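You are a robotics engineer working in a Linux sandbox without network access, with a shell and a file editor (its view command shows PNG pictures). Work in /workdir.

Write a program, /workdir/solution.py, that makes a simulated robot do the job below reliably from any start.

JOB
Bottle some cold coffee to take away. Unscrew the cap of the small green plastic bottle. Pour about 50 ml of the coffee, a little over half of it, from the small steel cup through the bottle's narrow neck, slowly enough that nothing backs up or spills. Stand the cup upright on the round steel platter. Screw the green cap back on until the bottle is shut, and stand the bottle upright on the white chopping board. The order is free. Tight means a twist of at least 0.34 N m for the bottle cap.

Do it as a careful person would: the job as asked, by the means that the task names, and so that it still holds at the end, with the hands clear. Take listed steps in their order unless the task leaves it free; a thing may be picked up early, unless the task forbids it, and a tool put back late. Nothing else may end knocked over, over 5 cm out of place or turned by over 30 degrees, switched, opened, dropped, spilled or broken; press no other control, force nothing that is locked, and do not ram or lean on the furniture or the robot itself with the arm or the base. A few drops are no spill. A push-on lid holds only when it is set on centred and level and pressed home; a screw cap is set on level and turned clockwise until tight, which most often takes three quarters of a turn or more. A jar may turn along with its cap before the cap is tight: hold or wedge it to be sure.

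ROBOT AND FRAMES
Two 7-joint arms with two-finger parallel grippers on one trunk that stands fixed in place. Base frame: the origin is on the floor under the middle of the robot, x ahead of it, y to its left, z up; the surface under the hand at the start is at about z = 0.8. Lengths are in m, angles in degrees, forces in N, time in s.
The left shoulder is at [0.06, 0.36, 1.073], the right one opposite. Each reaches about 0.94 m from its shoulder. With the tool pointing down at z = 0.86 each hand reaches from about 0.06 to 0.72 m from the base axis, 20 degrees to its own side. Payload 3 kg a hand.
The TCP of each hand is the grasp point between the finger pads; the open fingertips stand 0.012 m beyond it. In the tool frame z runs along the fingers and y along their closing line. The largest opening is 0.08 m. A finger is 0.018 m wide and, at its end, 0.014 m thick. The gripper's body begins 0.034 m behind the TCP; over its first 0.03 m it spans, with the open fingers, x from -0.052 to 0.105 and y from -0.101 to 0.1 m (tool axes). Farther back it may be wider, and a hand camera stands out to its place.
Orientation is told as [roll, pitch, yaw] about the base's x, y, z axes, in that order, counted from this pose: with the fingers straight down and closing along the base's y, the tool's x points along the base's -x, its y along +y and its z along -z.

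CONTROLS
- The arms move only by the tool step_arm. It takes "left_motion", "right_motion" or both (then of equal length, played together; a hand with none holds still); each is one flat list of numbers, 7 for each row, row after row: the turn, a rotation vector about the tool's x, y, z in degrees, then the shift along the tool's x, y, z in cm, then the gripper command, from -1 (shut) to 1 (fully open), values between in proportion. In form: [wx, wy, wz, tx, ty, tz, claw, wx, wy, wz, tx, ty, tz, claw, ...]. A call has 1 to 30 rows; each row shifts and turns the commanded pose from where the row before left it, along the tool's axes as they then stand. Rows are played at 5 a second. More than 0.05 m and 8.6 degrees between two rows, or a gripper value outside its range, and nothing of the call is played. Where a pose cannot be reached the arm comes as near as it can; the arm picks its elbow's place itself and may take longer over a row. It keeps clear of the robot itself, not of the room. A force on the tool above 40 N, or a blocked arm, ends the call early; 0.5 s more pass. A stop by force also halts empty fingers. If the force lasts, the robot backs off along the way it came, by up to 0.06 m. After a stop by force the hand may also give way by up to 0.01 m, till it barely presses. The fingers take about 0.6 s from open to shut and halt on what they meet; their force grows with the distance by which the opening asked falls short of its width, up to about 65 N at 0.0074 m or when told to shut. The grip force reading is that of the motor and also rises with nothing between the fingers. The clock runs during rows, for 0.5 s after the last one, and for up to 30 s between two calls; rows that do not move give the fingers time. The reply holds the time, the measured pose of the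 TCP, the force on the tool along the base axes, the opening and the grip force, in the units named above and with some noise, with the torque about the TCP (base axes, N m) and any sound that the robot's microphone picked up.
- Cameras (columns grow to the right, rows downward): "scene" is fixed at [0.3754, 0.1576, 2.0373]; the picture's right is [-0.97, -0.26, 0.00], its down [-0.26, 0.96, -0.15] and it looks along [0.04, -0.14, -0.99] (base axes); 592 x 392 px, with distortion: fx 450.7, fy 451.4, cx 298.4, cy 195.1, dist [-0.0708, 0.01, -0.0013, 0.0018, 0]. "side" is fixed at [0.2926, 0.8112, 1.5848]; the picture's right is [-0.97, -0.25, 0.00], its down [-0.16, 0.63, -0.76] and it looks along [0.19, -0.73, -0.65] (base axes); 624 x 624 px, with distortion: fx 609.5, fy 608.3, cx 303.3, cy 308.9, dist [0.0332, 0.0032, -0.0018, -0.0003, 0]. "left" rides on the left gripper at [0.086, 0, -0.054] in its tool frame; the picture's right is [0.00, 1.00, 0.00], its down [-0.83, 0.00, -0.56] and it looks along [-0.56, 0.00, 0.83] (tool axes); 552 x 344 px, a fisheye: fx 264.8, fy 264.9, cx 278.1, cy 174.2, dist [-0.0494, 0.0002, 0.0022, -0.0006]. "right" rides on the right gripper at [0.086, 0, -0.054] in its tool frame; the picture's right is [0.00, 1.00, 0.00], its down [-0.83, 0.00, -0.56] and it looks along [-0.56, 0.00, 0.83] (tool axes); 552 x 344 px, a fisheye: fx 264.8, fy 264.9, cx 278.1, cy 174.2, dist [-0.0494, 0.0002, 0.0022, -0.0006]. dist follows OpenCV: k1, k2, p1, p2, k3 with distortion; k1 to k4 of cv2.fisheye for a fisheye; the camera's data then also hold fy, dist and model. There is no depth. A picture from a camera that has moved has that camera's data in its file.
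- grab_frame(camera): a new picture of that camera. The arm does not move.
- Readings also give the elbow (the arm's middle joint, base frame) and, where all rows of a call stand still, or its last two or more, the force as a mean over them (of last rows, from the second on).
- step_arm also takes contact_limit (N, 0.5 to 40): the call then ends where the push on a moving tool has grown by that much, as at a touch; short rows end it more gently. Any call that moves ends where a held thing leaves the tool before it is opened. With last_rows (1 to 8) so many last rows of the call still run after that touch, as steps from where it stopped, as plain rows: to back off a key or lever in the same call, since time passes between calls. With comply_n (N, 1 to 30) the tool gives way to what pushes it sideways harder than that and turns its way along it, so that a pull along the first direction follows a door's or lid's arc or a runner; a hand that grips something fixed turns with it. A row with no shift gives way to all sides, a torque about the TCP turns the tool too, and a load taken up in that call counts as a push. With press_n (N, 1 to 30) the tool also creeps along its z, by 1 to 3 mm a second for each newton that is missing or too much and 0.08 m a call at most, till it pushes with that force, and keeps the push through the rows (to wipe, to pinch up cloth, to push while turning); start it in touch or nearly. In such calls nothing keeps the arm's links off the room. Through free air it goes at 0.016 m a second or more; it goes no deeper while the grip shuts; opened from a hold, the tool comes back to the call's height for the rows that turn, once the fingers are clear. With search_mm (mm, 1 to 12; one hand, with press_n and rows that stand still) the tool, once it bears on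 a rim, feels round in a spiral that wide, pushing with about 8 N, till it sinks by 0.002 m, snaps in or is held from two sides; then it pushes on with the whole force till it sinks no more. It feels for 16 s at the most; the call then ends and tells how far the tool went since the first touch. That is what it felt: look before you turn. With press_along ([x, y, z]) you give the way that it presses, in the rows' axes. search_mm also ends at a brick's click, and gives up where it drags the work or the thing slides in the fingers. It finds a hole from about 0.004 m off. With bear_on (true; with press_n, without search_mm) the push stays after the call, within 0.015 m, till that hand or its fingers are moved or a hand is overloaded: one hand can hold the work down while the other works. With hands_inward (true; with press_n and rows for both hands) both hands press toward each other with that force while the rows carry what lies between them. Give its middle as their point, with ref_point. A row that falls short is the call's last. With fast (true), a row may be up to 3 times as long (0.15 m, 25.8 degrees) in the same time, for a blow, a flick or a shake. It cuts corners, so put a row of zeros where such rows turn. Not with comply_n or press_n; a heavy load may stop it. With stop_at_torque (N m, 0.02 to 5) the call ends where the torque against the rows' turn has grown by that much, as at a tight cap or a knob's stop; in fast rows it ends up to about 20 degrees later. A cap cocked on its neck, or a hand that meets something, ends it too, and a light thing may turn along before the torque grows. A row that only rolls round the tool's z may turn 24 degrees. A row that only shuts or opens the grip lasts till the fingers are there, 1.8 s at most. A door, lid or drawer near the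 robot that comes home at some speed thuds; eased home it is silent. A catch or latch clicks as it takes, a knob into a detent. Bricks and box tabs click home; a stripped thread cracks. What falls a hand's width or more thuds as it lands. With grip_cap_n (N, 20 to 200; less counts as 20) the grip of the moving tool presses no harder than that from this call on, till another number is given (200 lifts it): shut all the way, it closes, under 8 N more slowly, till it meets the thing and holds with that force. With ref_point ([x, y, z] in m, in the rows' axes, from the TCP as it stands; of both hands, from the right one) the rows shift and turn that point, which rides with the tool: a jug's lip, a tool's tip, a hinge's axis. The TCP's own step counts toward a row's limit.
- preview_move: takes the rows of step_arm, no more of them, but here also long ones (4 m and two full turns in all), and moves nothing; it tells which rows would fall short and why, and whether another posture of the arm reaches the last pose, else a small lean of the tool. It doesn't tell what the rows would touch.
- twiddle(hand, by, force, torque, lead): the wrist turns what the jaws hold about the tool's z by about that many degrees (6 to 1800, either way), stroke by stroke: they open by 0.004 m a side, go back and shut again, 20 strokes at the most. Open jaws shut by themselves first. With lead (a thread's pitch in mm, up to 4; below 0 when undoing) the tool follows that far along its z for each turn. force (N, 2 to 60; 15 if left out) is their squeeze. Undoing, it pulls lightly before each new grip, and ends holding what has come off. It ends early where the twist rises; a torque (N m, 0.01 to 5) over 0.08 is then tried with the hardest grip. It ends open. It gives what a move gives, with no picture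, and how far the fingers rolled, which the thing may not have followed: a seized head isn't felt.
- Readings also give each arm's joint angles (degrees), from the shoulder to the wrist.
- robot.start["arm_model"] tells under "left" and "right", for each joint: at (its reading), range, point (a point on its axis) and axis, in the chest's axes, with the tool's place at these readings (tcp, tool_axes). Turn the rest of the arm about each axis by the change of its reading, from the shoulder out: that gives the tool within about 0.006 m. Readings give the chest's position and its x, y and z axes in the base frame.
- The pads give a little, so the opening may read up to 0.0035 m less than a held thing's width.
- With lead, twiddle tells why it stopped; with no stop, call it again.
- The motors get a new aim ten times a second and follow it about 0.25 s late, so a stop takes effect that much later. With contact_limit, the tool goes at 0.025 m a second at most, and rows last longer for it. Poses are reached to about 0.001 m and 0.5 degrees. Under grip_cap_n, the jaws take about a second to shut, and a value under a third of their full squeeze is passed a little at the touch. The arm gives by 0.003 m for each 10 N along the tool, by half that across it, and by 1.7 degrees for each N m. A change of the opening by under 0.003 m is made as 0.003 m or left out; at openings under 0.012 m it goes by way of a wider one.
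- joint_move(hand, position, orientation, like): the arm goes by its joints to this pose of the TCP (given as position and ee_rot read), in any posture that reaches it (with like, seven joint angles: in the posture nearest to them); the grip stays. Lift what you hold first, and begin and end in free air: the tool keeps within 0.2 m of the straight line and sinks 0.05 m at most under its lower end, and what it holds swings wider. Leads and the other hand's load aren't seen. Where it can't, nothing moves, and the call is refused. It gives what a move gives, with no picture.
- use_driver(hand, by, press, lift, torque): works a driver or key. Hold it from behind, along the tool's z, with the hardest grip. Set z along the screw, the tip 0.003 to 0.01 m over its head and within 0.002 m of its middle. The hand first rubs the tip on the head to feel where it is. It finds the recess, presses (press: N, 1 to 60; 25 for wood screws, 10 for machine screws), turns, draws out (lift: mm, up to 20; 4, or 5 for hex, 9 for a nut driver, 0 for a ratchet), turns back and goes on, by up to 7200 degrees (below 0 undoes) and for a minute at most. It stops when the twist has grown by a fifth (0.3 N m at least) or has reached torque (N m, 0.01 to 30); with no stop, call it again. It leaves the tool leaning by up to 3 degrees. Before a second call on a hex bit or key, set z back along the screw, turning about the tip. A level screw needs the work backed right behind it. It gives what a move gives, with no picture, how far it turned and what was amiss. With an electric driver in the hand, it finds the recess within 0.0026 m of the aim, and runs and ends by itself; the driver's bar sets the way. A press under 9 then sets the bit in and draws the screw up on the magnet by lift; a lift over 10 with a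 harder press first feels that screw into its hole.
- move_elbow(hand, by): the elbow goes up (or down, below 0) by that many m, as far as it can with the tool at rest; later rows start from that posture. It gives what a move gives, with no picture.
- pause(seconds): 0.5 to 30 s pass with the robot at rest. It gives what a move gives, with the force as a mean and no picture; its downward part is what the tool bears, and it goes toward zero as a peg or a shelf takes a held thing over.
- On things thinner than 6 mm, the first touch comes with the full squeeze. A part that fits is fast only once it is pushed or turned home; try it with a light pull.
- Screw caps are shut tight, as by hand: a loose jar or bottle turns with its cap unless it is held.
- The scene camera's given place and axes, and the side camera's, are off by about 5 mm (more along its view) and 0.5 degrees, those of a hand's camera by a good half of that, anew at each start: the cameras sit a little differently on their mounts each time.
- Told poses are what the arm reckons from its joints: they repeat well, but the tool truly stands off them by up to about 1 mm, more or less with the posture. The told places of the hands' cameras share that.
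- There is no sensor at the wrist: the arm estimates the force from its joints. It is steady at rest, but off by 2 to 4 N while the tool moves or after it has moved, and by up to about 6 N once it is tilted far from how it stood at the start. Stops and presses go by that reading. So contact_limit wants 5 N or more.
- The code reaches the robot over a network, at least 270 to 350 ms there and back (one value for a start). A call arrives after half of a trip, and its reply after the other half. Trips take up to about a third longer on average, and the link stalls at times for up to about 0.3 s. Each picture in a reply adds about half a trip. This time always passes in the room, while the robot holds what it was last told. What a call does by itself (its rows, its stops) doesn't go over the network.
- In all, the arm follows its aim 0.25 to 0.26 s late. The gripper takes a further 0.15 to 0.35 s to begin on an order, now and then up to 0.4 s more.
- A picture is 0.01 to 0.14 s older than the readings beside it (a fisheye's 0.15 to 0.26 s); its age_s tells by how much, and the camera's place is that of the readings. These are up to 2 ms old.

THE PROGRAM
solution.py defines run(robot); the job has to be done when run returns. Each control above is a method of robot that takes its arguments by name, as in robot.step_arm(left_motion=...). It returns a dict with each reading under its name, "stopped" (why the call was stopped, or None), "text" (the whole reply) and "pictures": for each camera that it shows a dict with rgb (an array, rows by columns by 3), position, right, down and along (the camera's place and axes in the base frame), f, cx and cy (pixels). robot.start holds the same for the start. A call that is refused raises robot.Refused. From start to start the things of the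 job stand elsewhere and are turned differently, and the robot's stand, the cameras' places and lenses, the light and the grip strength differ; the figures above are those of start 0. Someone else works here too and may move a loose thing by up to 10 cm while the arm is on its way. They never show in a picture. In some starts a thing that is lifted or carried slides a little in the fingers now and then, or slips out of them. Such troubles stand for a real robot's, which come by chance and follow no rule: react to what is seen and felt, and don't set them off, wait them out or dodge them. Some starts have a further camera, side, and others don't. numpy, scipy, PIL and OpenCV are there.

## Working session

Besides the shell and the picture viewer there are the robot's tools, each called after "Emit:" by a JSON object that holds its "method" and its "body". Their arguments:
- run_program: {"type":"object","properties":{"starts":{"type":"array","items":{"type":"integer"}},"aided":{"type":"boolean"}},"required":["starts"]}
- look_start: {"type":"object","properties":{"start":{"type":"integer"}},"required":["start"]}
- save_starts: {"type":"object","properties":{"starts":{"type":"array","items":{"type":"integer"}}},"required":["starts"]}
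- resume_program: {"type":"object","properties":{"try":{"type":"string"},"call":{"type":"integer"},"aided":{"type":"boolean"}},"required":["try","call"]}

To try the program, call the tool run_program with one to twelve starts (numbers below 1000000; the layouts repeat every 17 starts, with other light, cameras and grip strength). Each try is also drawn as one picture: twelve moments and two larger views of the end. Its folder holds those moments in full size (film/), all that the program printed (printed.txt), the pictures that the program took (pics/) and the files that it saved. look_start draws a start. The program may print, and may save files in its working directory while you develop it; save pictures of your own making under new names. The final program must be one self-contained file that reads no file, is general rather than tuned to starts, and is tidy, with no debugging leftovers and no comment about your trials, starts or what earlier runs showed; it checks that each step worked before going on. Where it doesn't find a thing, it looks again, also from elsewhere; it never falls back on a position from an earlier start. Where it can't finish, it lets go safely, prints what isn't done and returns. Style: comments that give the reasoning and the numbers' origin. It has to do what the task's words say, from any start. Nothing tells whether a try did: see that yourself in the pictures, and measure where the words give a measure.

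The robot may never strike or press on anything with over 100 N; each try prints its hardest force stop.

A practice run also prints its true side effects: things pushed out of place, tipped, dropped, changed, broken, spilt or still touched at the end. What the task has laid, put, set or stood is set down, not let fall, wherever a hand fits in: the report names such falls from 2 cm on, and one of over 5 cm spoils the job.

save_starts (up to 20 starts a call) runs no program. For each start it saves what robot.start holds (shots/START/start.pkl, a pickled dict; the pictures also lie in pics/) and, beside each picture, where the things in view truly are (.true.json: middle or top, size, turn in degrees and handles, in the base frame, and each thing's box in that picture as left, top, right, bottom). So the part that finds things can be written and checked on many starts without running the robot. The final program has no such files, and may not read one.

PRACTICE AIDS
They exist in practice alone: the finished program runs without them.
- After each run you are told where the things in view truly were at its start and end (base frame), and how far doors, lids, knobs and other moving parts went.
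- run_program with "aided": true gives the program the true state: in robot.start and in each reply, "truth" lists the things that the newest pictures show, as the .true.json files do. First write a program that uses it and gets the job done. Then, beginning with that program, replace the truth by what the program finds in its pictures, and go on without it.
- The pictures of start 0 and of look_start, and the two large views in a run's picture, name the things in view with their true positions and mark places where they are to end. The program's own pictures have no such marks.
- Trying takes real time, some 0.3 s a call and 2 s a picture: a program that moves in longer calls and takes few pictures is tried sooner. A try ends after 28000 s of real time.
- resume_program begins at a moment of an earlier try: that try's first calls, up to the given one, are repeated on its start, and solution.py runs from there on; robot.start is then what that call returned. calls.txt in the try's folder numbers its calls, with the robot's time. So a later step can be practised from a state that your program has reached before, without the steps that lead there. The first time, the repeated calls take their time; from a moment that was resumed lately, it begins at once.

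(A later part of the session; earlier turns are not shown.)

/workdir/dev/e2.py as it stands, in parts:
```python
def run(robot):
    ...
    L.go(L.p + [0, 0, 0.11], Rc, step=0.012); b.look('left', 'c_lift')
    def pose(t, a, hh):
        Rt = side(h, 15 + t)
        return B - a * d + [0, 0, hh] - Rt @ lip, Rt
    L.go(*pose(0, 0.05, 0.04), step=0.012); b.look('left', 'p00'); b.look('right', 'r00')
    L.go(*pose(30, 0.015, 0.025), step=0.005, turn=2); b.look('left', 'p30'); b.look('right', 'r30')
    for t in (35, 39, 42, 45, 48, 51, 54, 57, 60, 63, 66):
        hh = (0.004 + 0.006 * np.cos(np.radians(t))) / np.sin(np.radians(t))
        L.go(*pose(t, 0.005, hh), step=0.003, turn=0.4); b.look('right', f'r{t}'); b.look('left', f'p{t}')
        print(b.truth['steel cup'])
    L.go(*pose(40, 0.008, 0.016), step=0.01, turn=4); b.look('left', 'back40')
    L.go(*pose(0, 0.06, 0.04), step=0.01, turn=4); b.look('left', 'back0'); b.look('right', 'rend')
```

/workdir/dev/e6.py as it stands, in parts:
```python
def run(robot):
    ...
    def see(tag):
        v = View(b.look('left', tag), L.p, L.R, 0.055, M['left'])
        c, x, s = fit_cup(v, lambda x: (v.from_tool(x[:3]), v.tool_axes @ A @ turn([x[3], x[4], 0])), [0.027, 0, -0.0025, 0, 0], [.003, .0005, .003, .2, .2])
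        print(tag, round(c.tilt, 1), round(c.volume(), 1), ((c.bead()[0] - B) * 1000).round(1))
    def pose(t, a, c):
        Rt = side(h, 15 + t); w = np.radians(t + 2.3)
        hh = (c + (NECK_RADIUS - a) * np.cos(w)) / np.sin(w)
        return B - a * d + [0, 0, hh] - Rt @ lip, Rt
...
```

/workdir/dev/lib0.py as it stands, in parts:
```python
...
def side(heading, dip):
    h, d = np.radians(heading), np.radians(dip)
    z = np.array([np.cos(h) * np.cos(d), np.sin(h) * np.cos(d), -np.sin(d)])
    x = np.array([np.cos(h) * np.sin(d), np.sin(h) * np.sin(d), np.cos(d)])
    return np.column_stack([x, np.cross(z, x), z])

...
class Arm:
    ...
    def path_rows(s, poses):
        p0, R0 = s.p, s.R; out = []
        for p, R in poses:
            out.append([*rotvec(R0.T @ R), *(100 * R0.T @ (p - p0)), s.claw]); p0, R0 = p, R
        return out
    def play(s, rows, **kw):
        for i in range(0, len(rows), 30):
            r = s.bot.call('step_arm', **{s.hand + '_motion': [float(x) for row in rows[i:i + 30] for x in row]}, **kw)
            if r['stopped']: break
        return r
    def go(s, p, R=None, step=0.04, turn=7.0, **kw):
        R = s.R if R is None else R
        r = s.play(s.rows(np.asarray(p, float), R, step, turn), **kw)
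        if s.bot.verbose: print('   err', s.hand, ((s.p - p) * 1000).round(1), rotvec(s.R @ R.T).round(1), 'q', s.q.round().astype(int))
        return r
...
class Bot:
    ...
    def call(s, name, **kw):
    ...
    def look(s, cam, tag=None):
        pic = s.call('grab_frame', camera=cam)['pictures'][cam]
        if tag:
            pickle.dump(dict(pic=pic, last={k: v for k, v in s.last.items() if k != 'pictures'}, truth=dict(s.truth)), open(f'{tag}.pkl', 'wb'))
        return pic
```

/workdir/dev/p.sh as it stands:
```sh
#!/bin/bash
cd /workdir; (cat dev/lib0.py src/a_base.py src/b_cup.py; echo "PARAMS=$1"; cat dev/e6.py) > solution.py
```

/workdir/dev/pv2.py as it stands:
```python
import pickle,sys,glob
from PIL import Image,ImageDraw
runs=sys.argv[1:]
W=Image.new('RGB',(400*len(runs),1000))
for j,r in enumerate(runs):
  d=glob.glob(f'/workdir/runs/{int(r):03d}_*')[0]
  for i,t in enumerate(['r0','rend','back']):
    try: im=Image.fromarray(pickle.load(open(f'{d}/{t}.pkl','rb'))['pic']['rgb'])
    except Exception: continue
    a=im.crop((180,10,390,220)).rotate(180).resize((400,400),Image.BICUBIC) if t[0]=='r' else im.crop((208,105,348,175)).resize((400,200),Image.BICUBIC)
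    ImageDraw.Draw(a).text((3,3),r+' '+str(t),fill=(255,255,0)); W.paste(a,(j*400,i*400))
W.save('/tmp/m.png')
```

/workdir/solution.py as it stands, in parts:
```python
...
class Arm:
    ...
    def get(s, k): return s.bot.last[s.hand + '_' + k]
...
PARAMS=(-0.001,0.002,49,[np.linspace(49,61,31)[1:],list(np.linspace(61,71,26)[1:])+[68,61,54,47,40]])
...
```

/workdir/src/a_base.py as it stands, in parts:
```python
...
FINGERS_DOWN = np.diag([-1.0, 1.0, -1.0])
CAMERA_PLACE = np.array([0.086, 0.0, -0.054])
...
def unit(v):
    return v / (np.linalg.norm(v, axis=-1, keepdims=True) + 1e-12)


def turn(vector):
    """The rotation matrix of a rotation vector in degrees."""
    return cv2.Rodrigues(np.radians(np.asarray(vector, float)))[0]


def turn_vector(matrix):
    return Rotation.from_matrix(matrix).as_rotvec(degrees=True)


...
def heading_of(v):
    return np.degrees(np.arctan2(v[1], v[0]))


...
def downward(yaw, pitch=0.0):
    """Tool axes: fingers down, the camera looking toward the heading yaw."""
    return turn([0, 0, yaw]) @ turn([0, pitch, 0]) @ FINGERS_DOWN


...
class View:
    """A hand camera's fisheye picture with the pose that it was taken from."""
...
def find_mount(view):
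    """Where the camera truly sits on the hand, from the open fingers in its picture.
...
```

Emit:
{"method": "resume_program", "body": {"try": "007_start0", "call": 78}}

```text
start 0: the program ran to its end; ended at 152 s after 9 calls; force stops 0; side effects: lime bottle/cap tipped; spilled 9 ml or g; lime bottle/cap is still touched; pick cup is still touched; something was spilt; picture: runs/015_start0/film.png
truly, at the start (base frame, m): lime juice bottle middle [0.523, -0.014, 0.871], turned -157.0 degrees; steel cup middle [0.478, 0.149, 0.838], turned -26.0 degrees; platter top [0.507, 0.396, 0.804], turned 95.0 degrees; white chopping board top [0.553, -0.357, 0.814], turned -173.0 degrees; slice of bread middle [0.767, -0.387, 1.004]; slice of bread middle [0.769, -0.386, 0.991]; slice of bread middle [0.769, -0.387, 0.979]; slice of bread middle [0.769, -0.387, 0.966]; salt pot cap middle [0.61, -0.517, 0.965], turned -173.0 degrees; bottle cap middle [0.523, -0.014, 0.938], turned -157.0 degrees; left press dial middle [0.66, -0.35, 0.864], turned to 0.0 degrees (shut 0.0, open 240.0); drip tray middle [0.678, -0.454, 0.915], turned 180.0 degrees; left press lid middle [0.867, -0.334, 1.051], turned to 17.5 degrees (shut 0.0, open 42.0); chopping board middle [0.558, -0.394, 0.807], turned -173.0 degrees; salt pot middle [0.61, -0.517, 0.887], turned -173.0 degrees; steel platter middle [0.507, 0.396, 0.811], turned 95.0 degrees
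truly, at the end (base frame, m): lime juice bottle middle [0.523, -0.015, 0.871], turned -157.0 degrees; steel cup middle [0.538, 0.071, 0.945], turned -26.0 degrees; platter top [0.507, 0.396, 0.804], turned 95.0 degrees; white chopping board top [0.553, -0.357, 0.814], turned -173.0 degrees; bottle cap middle [0.425, -0.073, 0.99], turned 7.0 degrees; slice of bread middle [0.711, 0.037, 0.81]; slice of bread middle [0.711, -0.079, 0.81]; right counter drawer middle [0.554, 0.147, 0.676], slid to 0.0 (shut 0.0, open 0.38); bread tray middle [0.77, -0.02, 0.807], turned 180.0 degrees; slice of cheese middle [0.75, 0.225, 0.811]; slice of cheese middle [0.75, 0.225, 0.808]; side plate middle [0.75, 0.225, 0.81], turned 180.0 degrees; slice of bread middle [0.827, 0.038, 0.81]; steel platter middle [0.507, 0.396, 0.811], turned 95.0 degrees; slice of bread middle [0.826, -0.079, 0.81]; slice of tomato middle [0.695, 0.39, 0.808], turned 180.0 degrees
truly, parts that move: left press dial turns from 0 (shut) to 240 (open) degrees: 0 at the start, 0 to 0 on the way, 0 at the end; left press lid turns from 0 (shut) to 42 (open) degrees: 17.5 at the start, 17.5 to 17.5 on the way, 17.5 at the end; right counter drawer slides from 0 (shut) to 380 (open) mm: 0 at the start, 0 to 0 on the way, 0 at the end
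back 40.0 33.8 [-0.4 -1.4 15.1]
end 0.9 36.9 [10.7 59.5 40.6]
```

```bash
cd /workdir; python dev/pv2.py 14 15
```

```text
(no output)
```

View /tmp/m.png

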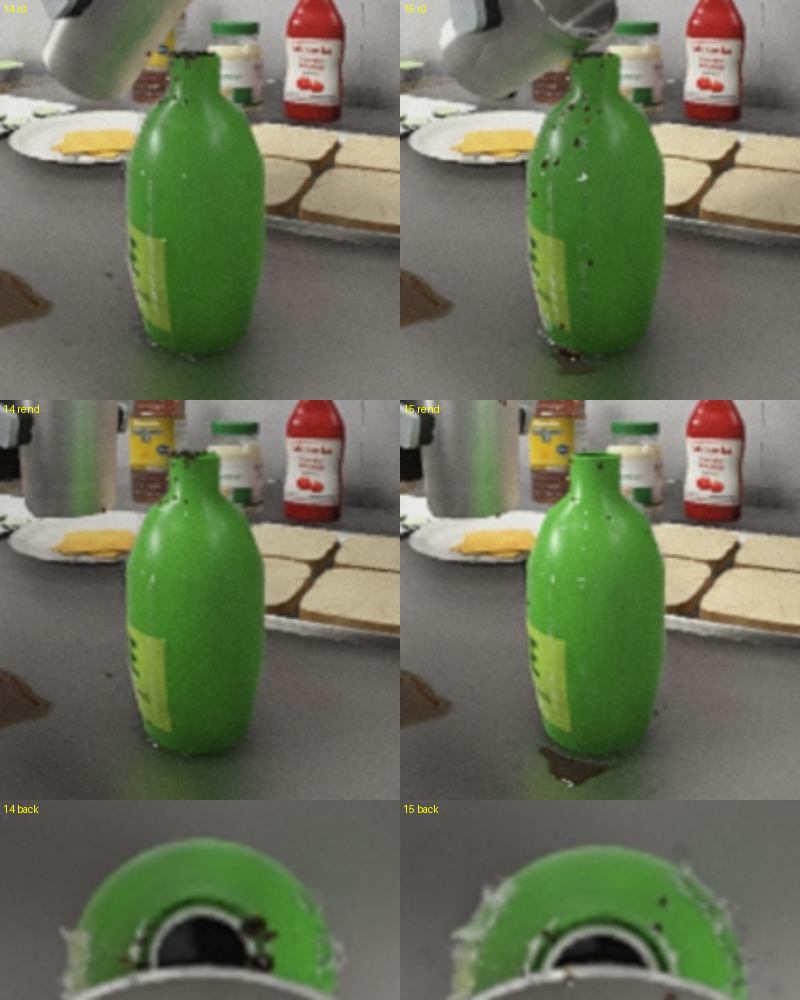

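```bash
cd /workdir; dev/p.sh "(0.0065,0.028,48,[list(np.linspace(48,73,26)[1:])+[68,61,54,47,40]])"
```

```text
(no output)
```

Emit:
{"method": "resume_program", "body": {"try": "007_start0", "call": 78}}

```text
start 0: the program ran to its end; ended at 146 s after 8 calls; force stops 0; side effects: lime bottle/cap tipped; spilled 10 ml or g; lime bottle/cap is still touched; pick cup is still touched; something was spilt; picture: runs/016_start0/film.png
truly, at the start (base frame, m): lime juice bottle middle [0.523, -0.014, 0.871], turned -157.0 degrees; steel cup middle [0.478, 0.149, 0.838], turned -26.0 degrees; platter top [0.507, 0.396, 0.804], turned 95.0 degrees; white chopping board top [0.553, -0.357, 0.814], turned -173.0 degrees; slice of bread middle [0.767, -0.387, 1.004]; slice of bread middle [0.769, -0.386, 0.991]; slice of bread middle [0.769, -0.387, 0.979]; slice of bread middle [0.769, -0.387, 0.966]; salt pot cap middle [0.61, -0.517, 0.965], turned -173.0 degrees; bottle cap middle [0.523, -0.014, 0.938], turned -157.0 degrees; left press dial middle [0.66, -0.35, 0.864], turned to 0.0 degrees (shut 0.0, open 240.0); drip tray middle [0.678, -0.454, 0.915], turned 180.0 degrees; left press lid middle [0.867, -0.334, 1.051], turned to 17.5 degrees (shut 0.0, open 42.0); chopping board middle [0.558, -0.394, 0.807], turned -173.0 degrees; salt pot middle [0.61, -0.517, 0.887], turned -173.0 degrees; steel platter middle [0.507, 0.396, 0.811], turned 95.0 degrees
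truly, at the end (base frame, m): lime juice bottle middle [0.523, -0.015, 0.871], turned -157.0 degrees; steel cup middle [0.538, 0.071, 0.945], turned -25.0 degrees; platter top [0.507, 0.396, 0.804], turned 95.0 degrees; white chopping board top [0.553, -0.357, 0.814], turned -173.0 degrees; bottle cap middle [0.425, -0.073, 0.99], turned 7.0 degrees; slice of bread middle [0.711, 0.037, 0.81]; slice of bread middle [0.711, -0.079, 0.81]; right counter drawer middle [0.554, 0.147, 0.676], slid to 0.0 (shut 0.0, open 0.38); bread tray middle [0.77, -0.02, 0.807], turned 180.0 degrees; slice of cheese middle [0.75, 0.225, 0.811]; slice of cheese middle [0.75, 0.225, 0.808]; side plate middle [0.75, 0.225, 0.81], turned 180.0 degrees; slice of bread middle [0.827, 0.038, 0.81]; steel platter middle [0.507, 0.396, 0.811], turned 95.0 degrees; slice of bread middle [0.826, -0.079, 0.81]; slice of tomato middle [0.695, 0.39, 0.808], turned 180.0 degrees
truly, parts that move: left press dial turns from 0 (shut) to 240 (open) degrees: 0 at the start, 0 to 0 on the way, 0 at the end; left press lid turns from 0 (shut) to 42 (open) degrees: 17.5 at the start, 17.5 to 17.5 on the way, 17.5 at the end; right counter drawer slides from 0 (shut) to 380 (open) mm: 0 at the start, 0 to 0 on the way, 0 at the end
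back 39.9 29.4 [ 0.6  6.7 46.6]
end 0.2 32.0 [10.6 58.5 40. ]
```

```bash
cd /workdir; dev/p.sh "(0.003,0.018,48,[list(np.linspace(48,73,26)[1:])+[68,61,54,47,40]])"
```

```text
(no output)
```

Emit:
{"method": "resume_program", "body": {"try": "007_start0", "call": 78}}

```text
start 0: the program ran to its end; ended at 146 s after 8 calls; force stops 0; side effects: lime bottle/cap tipped; spilled 10 ml or g; lime bottle/cap is still touched; pick cup is still touched; something was spilt; picture: runs/017_start0/film.png
truly, at the start (base frame, m): lime juice bottle middle [0.523, -0.014, 0.871], turned -157.0 degrees; steel cup middle [0.478, 0.149, 0.838], turned -26.0 degrees; platter top [0.507, 0.396, 0.804], turned 95.0 degrees; white chopping board top [0.553, -0.357, 0.814], turned -173.0 degrees; slice of bread middle [0.767, -0.387, 1.004]; slice of bread middle [0.769, -0.386, 0.991]; slice of bread middle [0.769, -0.387, 0.979]; slice of bread middle [0.769, -0.387, 0.966]; salt pot cap middle [0.61, -0.517, 0.965], turned -173.0 degrees; bottle cap middle [0.523, -0.014, 0.938], turned -157.0 degrees; left press dial middle [0.66, -0.35, 0.864], turned to 0.0 degrees (shut 0.0, open 240.0); drip tray middle [0.678, -0.454, 0.915], turned 180.0 degrees; left press lid middle [0.867, -0.334, 1.051], turned to 17.5 degrees (shut 0.0, open 42.0); chopping board middle [0.558, -0.394, 0.807], turned -173.0 degrees; salt pot middle [0.61, -0.517, 0.887], turned -173.0 degrees; steel platter middle [0.507, 0.396, 0.811], turned 95.0 degrees
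truly, at the end (base frame, m): lime juice bottle middle [0.523, -0.015, 0.871], turned -157.0 degrees; steel cup middle [0.538, 0.072, 0.945], turned -26.0 degrees; platter top [0.507, 0.396, 0.804], turned 95.0 degrees; white chopping board top [0.553, -0.357, 0.814], turned -173.0 degrees; bottle cap middle [0.425, -0.073, 0.99], turned 7.0 degrees; slice of bread middle [0.711, 0.037, 0.81]; slice of bread middle [0.711, -0.079, 0.81]; right counter drawer middle [0.554, 0.147, 0.676], slid to 0.0 (shut 0.0, open 0.38); bread tray middle [0.77, -0.02, 0.807], turned 180.0 degrees; slice of cheese middle [0.75, 0.225, 0.811]; slice of cheese middle [0.75, 0.225, 0.808]; side plate middle [0.75, 0.225, 0.81], turned 180.0 degrees; slice of bread middle [0.827, 0.038, 0.81]; steel platter middle [0.507, 0.396, 0.811], turned 95.0 degrees; slice of bread middle [0.826, -0.079, 0.81]; slice of tomato middle [0.695, 0.39, 0.808], turned 180.0 degrees
truly, parts that move: left press dial turns from 0 (shut) to 240 (open) degrees: 0 at the start, 0 to 0 on the way, 0 at the end; left press lid turns from 0 (shut) to 42 (open) degrees: 17.5 at the start, 17.5 to 17.5 on the way, 17.5 at the end; right counter drawer slides from 0 (shut) to 380 (open) mm: 0 at the start, 0 to 0 on the way, 0 at the end
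back 40.1 30.1 [ 0.6  2.5 34.8]
end 0.4 33.4 [10.6 59.1 41.1]
```

```bash
cd /workdir; python dev/pv2.py 16 17
```

```text
(no output)
```

View /tmp/m.png

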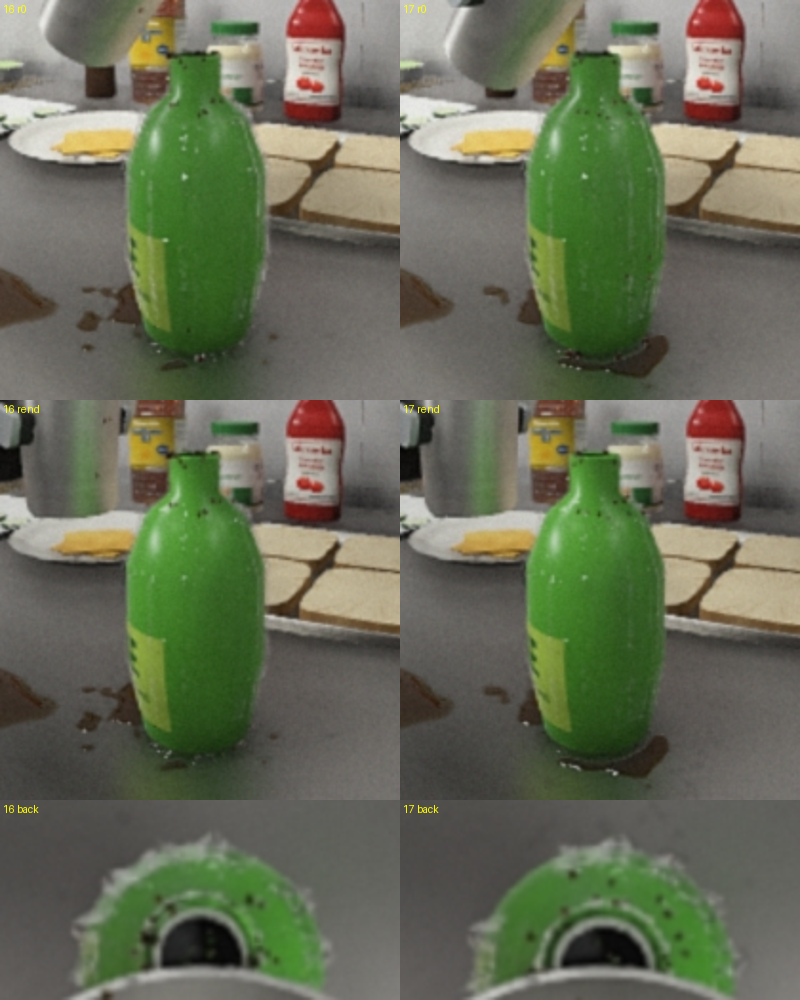

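```bash
cd /workdir; python - <<'EOF'
s=open('dev/e6.py').read()
s=s[:s.index("    def pose")]+'''    def pose(t, a, hh):
        Rt = side(h, 15 + t)
        return B - a * 1e-3 * d + [0, 0, hh * 1e-3] - Rt @ lip, Rt
    hh, amax, ts, onset = PARAMS
    L.go(*pose(ts[0], 2, hh), step=0.003, turn=1.5); b.call('pause', seconds=0.5)
    P = [pose(t, np.interp(t, [onset + 1, onset + 5], [2, amax]), hh) for t in ts[1:]]
    P += [pose(ts[-1] - dt, a, hh) for dt, a in ((5, amax - 2), (12, 1.5), (19, 0.5), (24, 0), (27, 0))]
    L.play(L.path_rows(P)); b.look('right', 'r0')
    see('back')
    L.go(B - 0.06 * d + [0, 0, 0.04] - side(h, 15) @ lip, side(h, 15), step=0.012, turn=6); see('end'); b.look('right', 'rend')
'''
open('dev/e6.py','w').write(s)
EOF
dev/p.sh "(17,6,np.linspace(48,73,26),51.5)"
```

```text
(no output)
```

Emit:
{"method": "resume_program", "body": {"try": "007_start0", "call": 78}}

```text
start 0: the program ran to its end; ended at 145 s after 8 calls; force stops 0; side effects: lime bottle/cap tipped; spilled 8 ml or g; lime bottle/cap is still touched; pick cup is still touched; something was spilt; picture: runs/018_start0/film.png
truly, at the start (base frame, m): lime juice bottle middle [0.523, -0.014, 0.871], turned -157.0 degrees; steel cup middle [0.478, 0.149, 0.838], turned -26.0 degrees; platter top [0.507, 0.396, 0.804], turned 95.0 degrees; white chopping board top [0.553, -0.357, 0.814], turned -173.0 degrees; slice of bread middle [0.767, -0.387, 1.004]; slice of bread middle [0.769, -0.386, 0.991]; slice of bread middle [0.769, -0.387, 0.979]; slice of bread middle [0.769, -0.387, 0.966]; salt pot cap middle [0.61, -0.517, 0.965], turned -173.0 degrees; bottle cap middle [0.523, -0.014, 0.938], turned -157.0 degrees; left press dial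 middle [0.66, -0.35, 0.864], turned to 0.0 degrees (shut 0.0, open 240.0); drip tray middle [0.678, -0.454, 0.915], turned 180.0 degrees; left press lid middle [0.867, -0.334, 1.051], turned to 17.5 degrees (shut 0.0, open 42.0); chopping board middle [0.558, -0.394, 0.807], turned -173.0 degrees; salt pot middle [0.61, -0.517, 0.887], turned -173.0 degrees; steel platter middle [0.507, 0.396, 0.811], turned 95.0 degrees
truly, at the end (base frame, m): lime juice bottle middle [0.523, -0.015, 0.871], turned -157.0 degrees; steel cup middle [0.539, 0.072, 0.945], turned -26.0 degrees; platter top [0.507, 0.396, 0.804], turned 95.0 degrees; white chopping board top [0.553, -0.357, 0.814], turned -173.0 degrees; bottle cap middle [0.425, -0.073, 0.99], turned 7.0 degrees; slice of bread middle [0.711, 0.037, 0.81]; slice of bread middle [0.711, -0.079, 0.81]; right counter drawer middle [0.554, 0.147, 0.676], slid to 0.0 (shut 0.0, open 0.38); bread tray middle [0.77, -0.02, 0.807], turned 180.0 degrees; slice of cheese middle [0.75, 0.225, 0.811]; slice of cheese middle [0.75, 0.225, 0.808]; side plate middle [0.75, 0.225, 0.81], turned 180.0 degrees; slice of bread middle [0.827, 0.038, 0.81]; steel platter middle [0.507, 0.396, 0.811], turned 95.0 degrees; slice of bread middle [0.826, -0.079, 0.81]; slice of tomato middle [0.695, 0.39, 0.808], turned 180.0 degrees
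truly, parts that move: left press dial turns from 0 (shut) to 240 (open) degrees: 0 at the start, 0 to 0 on the way, 0 at the end; left press lid turns from 0 (shut) to 42 (open) degrees: 17.5 at the start, 17.5 to 17.5 on the way, 17.5 at the end; right counter drawer slides from 0 (shut) to 380 (open) mm: 0 at the start, 0 to 0 on the way, 0 at the end
back 45.9 28.5 [-0.2  0.7 17.4]
end 0.2 31.5 [11.1 59.8 40.1]
```

```bash
cd /workdir; dev/p.sh "(21,8,np.linspace(48,73,26),51.5)"
```

```text
(no output)
```

Emit:
{"method": "resume_program", "body": {"try": "007_start0", "call": 78}}

```text
start 0: the program ran to its end; ended at 145 s after 8 calls; force stops 0; side effects: lime bottle/cap tipped; spilled 8 ml or g; lime bottle/cap is still touched; pick cup is still touched; something was spilt; picture: runs/019_start0/film.png
truly, at the start (base frame, m): lime juice bottle middle [0.523, -0.014, 0.871], turned -157.0 degrees; steel cup middle [0.478, 0.149, 0.838], turned -26.0 degrees; platter top [0.507, 0.396, 0.804], turned 95.0 degrees; white chopping board top [0.553, -0.357, 0.814], turned -173.0 degrees; slice of bread middle [0.767, -0.387, 1.004]; slice of bread middle [0.769, -0.386, 0.991]; slice of bread middle [0.769, -0.387, 0.979]; slice of bread middle [0.769, -0.387, 0.966]; salt pot cap middle [0.61, -0.517, 0.965], turned -173.0 degrees; bottle cap middle [0.523, -0.014, 0.938], turned -157.0 degrees; left press dial middle [0.66, -0.35, 0.864], turned to 0.0 degrees (shut 0.0, open 240.0); drip tray middle [0.678, -0.454, 0.915], turned 180.0 degrees; left press lid middle [0.867, -0.334, 1.051], turned to 17.5 degrees (shut 0.0, open 42.0); chopping board middle [0.558, -0.394, 0.807], turned -173.0 degrees; salt pot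 middle [0.61, -0.517, 0.887], turned -173.0 degrees; steel platter middle [0.507, 0.396, 0.811], turned 95.0 degrees
truly, at the end (base frame, m): lime juice bottle middle [0.523, -0.015, 0.871], turned -157.0 degrees; steel cup middle [0.538, 0.072, 0.945], turned -25.0 degrees; platter top [0.507, 0.396, 0.804], turned 95.0 degrees; white chopping board top [0.553, -0.357, 0.814], turned -173.0 degrees; bottle cap middle [0.425, -0.073, 0.99], turned 7.0 degrees; slice of bread middle [0.711, 0.037, 0.81]; slice of bread middle [0.711, -0.079, 0.81]; right counter drawer middle [0.554, 0.147, 0.676], slid to 0.0 (shut 0.0, open 0.38); bread tray middle [0.77, -0.02, 0.807], turned 180.0 degrees; slice of cheese middle [0.75, 0.225, 0.811]; slice of cheese middle [0.75, 0.225, 0.808]; side plate middle [0.75, 0.225, 0.81], turned 180.0 degrees; slice of bread middle [0.827, 0.038, 0.81]; steel platter middle [0.507, 0.396, 0.811], turned 95.0 degrees; slice of bread middle [0.826, -0.079, 0.81]; slice of tomato middle [0.695, 0.39, 0.808], turned 180.0 degrees
truly, parts that move: left press dial turns from 0 (shut) to 240 (open) degrees: 0 at the start, 0 to 0 on the way, 0 at the end; left press lid turns from 0 (shut) to 42 (open) degrees: 17.5 at the start, 17.5 to 17.5 on the way, 17.5 at the end; right counter drawer slides from 0 (shut) to 380 (open) mm: 0 at the start, 0 to 0 on the way, 0 at the end
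back 46.3 28.7 [ 0.7  0.7 21.2]
end 0.5 31.9 [ 9.3 58.7 40. ]
```

```bash
cd /workdir; python dev/pv2.py 18 19
```

```text
(no output)
```

View /tmp/m.png

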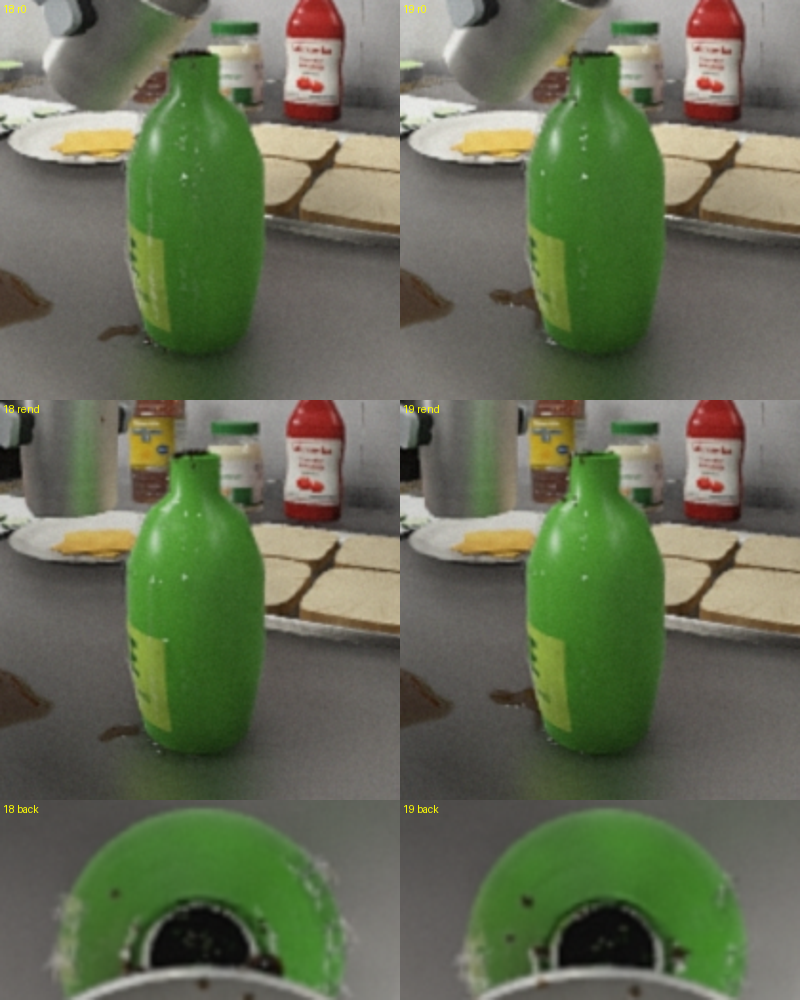

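```bash
cd /workdir; cat > src/d_arm.py <<'EOF'


# ---------------------------------------------------------------------- arms
ROW_TIME, MOST_ROWS = 0.2, 30
WIDEST = 0.08


class Unfinished(Exception):
    """A step could not be done."""


def glide(start, goal, speed, spin):
    """Poses, one a row, from start to goal at up to speed m/s and spin degrees/s.
    They gather and lose speed over three rows, so that coffee doesn't slop."""
    (place, axes), shift = start, goal[0] - start[0]
    vector = turn_vector(axes.T @ goal[1])
    seconds = max(np.linalg.norm(shift) / speed, np.linalg.norm(vector) / spin)
    rows = np.arange(int(np.ceil(seconds / ROW_TIME)) + (2 if seconds > 0.1 else 1))
    pace = np.minimum(np.minimum(rows, rows[::-1]) + 1, 3)
    return [(place + s * shift, axes @ turn(s * vector)) for s in np.cumsum(pace) / pace.sum()]


class Arm:
    """One arm with its hand and camera. Both arms share the newest readings."""

    def __init__(self, robot, readings, hand):
        self.robot, self.readings, self.hand = robot, readings, hand
        self.claw, self.mount = 1.0, CAMERA_PLACE
        model = readings["arm_model"][hand]
        chest, chest_axes = np.array(readings["chest position"]), np.array(readings["chest axes"])
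        self.rest = np.array(model["at"])
        self.lowest, self.highest = np.array(model["range"]).T
        self.pivots = chest + np.array(model["point"]) @ chest_axes
        self.shafts = unit(np.array(model["axis"]) @ chest_axes)
        self.rest_pose = (chest + np.array(model["tcp"]) @ chest_axes,
                          (np.array(model["tool_axes"]) @ chest_axes).T)

    def reading(self, name):
        return np.array(self.readings[f"{self.hand}_{name}"])

    @property
    def place(self):
        return self.reading("position")

    @property
    def axes(self):
        turned = Rotation.from_euler("xyz", self.reading("ee_rot"), degrees=True)
        return turned.as_matrix() @ FINGERS_DOWN

    @property
    def joints(self):
        return self.reading("joint angles")

    @property
    def gap(self):
        return float(self.reading("finger_gap"))

    def holds(self, width):
        """Whether the shut fingers rest on a thing this wide; the pads give by 3.5 mm."""
        return self.claw == -1 and -0.005 < self.gap - width < 0.003

    def bearing(self, place):
        """The heading from the shoulder to a place."""
        return heading_of(place - self.pivots[0])

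    def forward(self, joints):
        """The tool's pose at these joint angles, and each joint's pivot and shaft."""
        shift, spin, pivots, shafts = np.zeros(3), np.eye(3), [], []
        for pivot, shaft, angle in zip(self.pivots, self.shafts, joints - self.rest):
            pivots.append(spin @ pivot + shift)
            shafts.append(spin @ shaft)
            step = turn(shaft * angle)
            shift, spin = shift + spin @ (pivot - step @ pivot), spin @ step
        place, axes = self.rest_pose
        return spin @ place + shift, spin @ axes, np.array(pivots), np.array(shafts)

    def posture(self, place, axes, joints):
        """Joint angles near the given ones for a pose, and their least distance in
        degrees from a joint's limit; that is below nought if the pose is out of reach."""
        joints = np.array(joints, float)
        middle, half = (self.highest + self.lowest) / 2, (self.highest - self.lowest) / 2
        # Damped least squares; the spare joint first backs away from the limits.
        for shyness in [0.3] * 25 + [0.0] * 5:
            at, turned, pivots, shafts = self.forward(joints)
            miss = np.r_[place - at, 0.3 * np.radians(turn_vector(axes @ turned.T))]
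            slope = np.vstack([np.cross(shafts, at - pivots).T, 0.3 * shafts.T])
            inverse = slope.T @ np.linalg.inv(slope @ slope.T + 1e-4 * np.eye(6))
            away = -shyness * ((joints - middle) / half) ** 7
            step = inverse @ (miss - slope @ away) + away
            step *= 0.3 / max(abs(step).max(), 0.3)
            joints = np.clip(joints + np.degrees(step), self.lowest, self.highest)
        room = (half - abs(joints - middle)).min()
        return joints, room if np.linalg.norm(miss) < 0.002 else -10.0

    def call(self, control, **arguments):
        reply = getattr(self.robot, control)(**arguments)
        self.readings.update(reply)
        return reply

    def rows(self, poses):
        """The flat rows of step_arm that lead from here through these poses."""
        numbers = []
        for (p, a), (q, b) in zip([(self.place, self.axes)] + poses, poses):
            numbers += [*turn_vector(a.T @ b), *(100 * a.T @ (q - p)), self.claw]
        return [float(number) for number in numbers]

    def follow(self, poses, **options):
        """Go through the poses. Returns why the arm stopped short, or None."""
        for first in range(0, len(poses), MOST_ROWS):
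            motion = {self.hand + "_motion": self.rows(poses[first:first + MOST_ROWS])}
            stopped = self.call("step_arm", **motion, **options)["stopped"]
            if stopped:
                return stopped
        return None

    def way_to(self, place, axes=None, speed=0.22, spin=38):
        goal = (np.asarray(place, float), self.axes if axes is None else axes)
        return glide((self.place, self.axes), goal, speed, spin)

    def move(self, place, axes=None, **pace):
        """Go straight to a pose through what should be free air."""
        stopped = self.follow(self.way_to(place, axes, **pace))
        if stopped:
            raise Unfinished(f"the {self.hand} arm stopped: {stopped}")

    def feel(self, place, axes=None, limit=6):
        """Creep toward a pose. Returns whether a touch of limit N ended the way."""
        return bool(self.follow(self.way_to(place, axes, speed=0.025), contact_limit=limit))

    def swing(self, place, axes, like):
        """Go to a pose by the joints, into a posture like the given one."""
        angles = Rotation.from_matrix(axes @ FINGERS_DOWN).as_euler("xyz", degrees=True)
        reply = self.call("joint_move", hand=self.hand, position=[float(x) for x in place],
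                          orientation=angles.tolist(),
                          like=self.posture(place, axes, like)[0].tolist())
        if reply["stopped"]:
            raise Unfinished(f"the {self.hand} arm stopped: {reply['stopped']}")

    def shut(self, force):
        self.claw = -1.0
        self.follow([(self.place, self.axes)], grip_cap_n=force)

    def open(self, gap=WIDEST):
        self.claw = 2 * gap / WIDEST - 1
        self.follow([(self.place, self.axes)])

    def view(self, picture):
        return View(picture, self.place, self.axes, self.gap, self.mount)

    def look(self):
        """A new picture. The pause lets the arm settle, since pictures come late."""
        self.call("pause", seconds=0.5)
        return self.view(self.call("grab_frame", camera=self.hand)["pictures"][self.hand])


def move_both(arms, poses):
    """Both arms go straight to their poses in the same rows."""
    ways = [arm.way_to(*pose) for arm, pose in zip(arms, poses)]
    count = max(map(len, ways))
    ways = [way + way[-1:] * (count - len(way)) for way in ways]
    for first in range(0, count, MOST_ROWS):
        motions = {arm.hand + "_motion": arm.rows(way[first:first + MOST_ROWS])
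                   for arm, way in zip(arms, ways)}
        stopped = arms[0].call("step_arm", **motions)["stopped"]
        if stopped:
            raise Unfinished(f"the arms stopped: {stopped}")
EOF
cat > dev/hook.py <<'EOF'


# ---- development hooks
import pickle as _pk
TRUTH = {}; VERBOSE = 0; _N = [0]; _LOG = []
def _note(r):
    t = r.get('truth')
    if t:
        for x in (t['things'] if isinstance(t, dict) else t): TRUTH[x['name']] = x
def log(*a):
    s = ' '.join(str(np.round(x, 4)) if isinstance(x, (np.ndarray, float)) else str(x) for x in a)
    open('log.txt', 'a').write(s + '\n')
    if VERBOSE: print(s)
_call = Arm.call
def _c(self, control, **kw):
    try: r = _call(self, control, **kw)
    except Exception as e:
        _N[0] += 1; log(_N[0], control, self.hand, 'REFUSED', str(e)[:300]); raise
    _N[0] += 1; _note(r); h = self.hand
    extra = [l for l in r['text'].split('\n') if not l.startswith(('left_', 'right_', 'chest', 't:', 'taken', 'stopped')) and 'joints allow' not in l]
    if control not in ('grab_frame', 'pause') or extra:
        log(_N[0], control, h, {k: v for k, v in kw.items() if k not in ('left_motion', 'right_motion', 'hand', 'position', 'orientation', 'like')} or '', 't', r.get('t'), r['stopped'] or '', extra or '',
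            *[r.get(h + '_' + k) for k in ('position', 'force', 'wrist_torque', 'finger_gap', 'gripper_force')], self.joints.round().astype(int))
    return r
Arm.call = _c
_view = Arm.view
def _v(self, picture):
    _pk.dump(dict(pic=picture, last={k: v for k, v in self.readings.items() if k not in ('pictures', 'truth', 'text')}, truth=dict(TRUTH), mount=self.mount), open(f'v{_N[0]:03d}{self.hand[0]}.pkl', 'wb'))
    return _view(self, picture)
Arm.view = _v
EOF
cat > dev/s1.py <<'EOF'

def run(robot):
    rd = dict(robot.start); _note(rd)
    L, R = arms = [Arm(robot, rd, h) for h in ('left', 'right')]
    for a in arms: a.mount = find_mount(a.view(robot.start['pictures'][a.hand]))
    for yl, yr in ((0.50, -0.42), (0.25, -0.17)):
        move_both(arms, [([0.42, y, 1.22], downward(0, 14)) for y in (yl, yr)])
        L.look(); R.look()
EOF
cat src/a_base.py src/b_cup.py src/d_arm.py dev/hook.py dev/s1.py > solution.py
```

```text
(no output)
```

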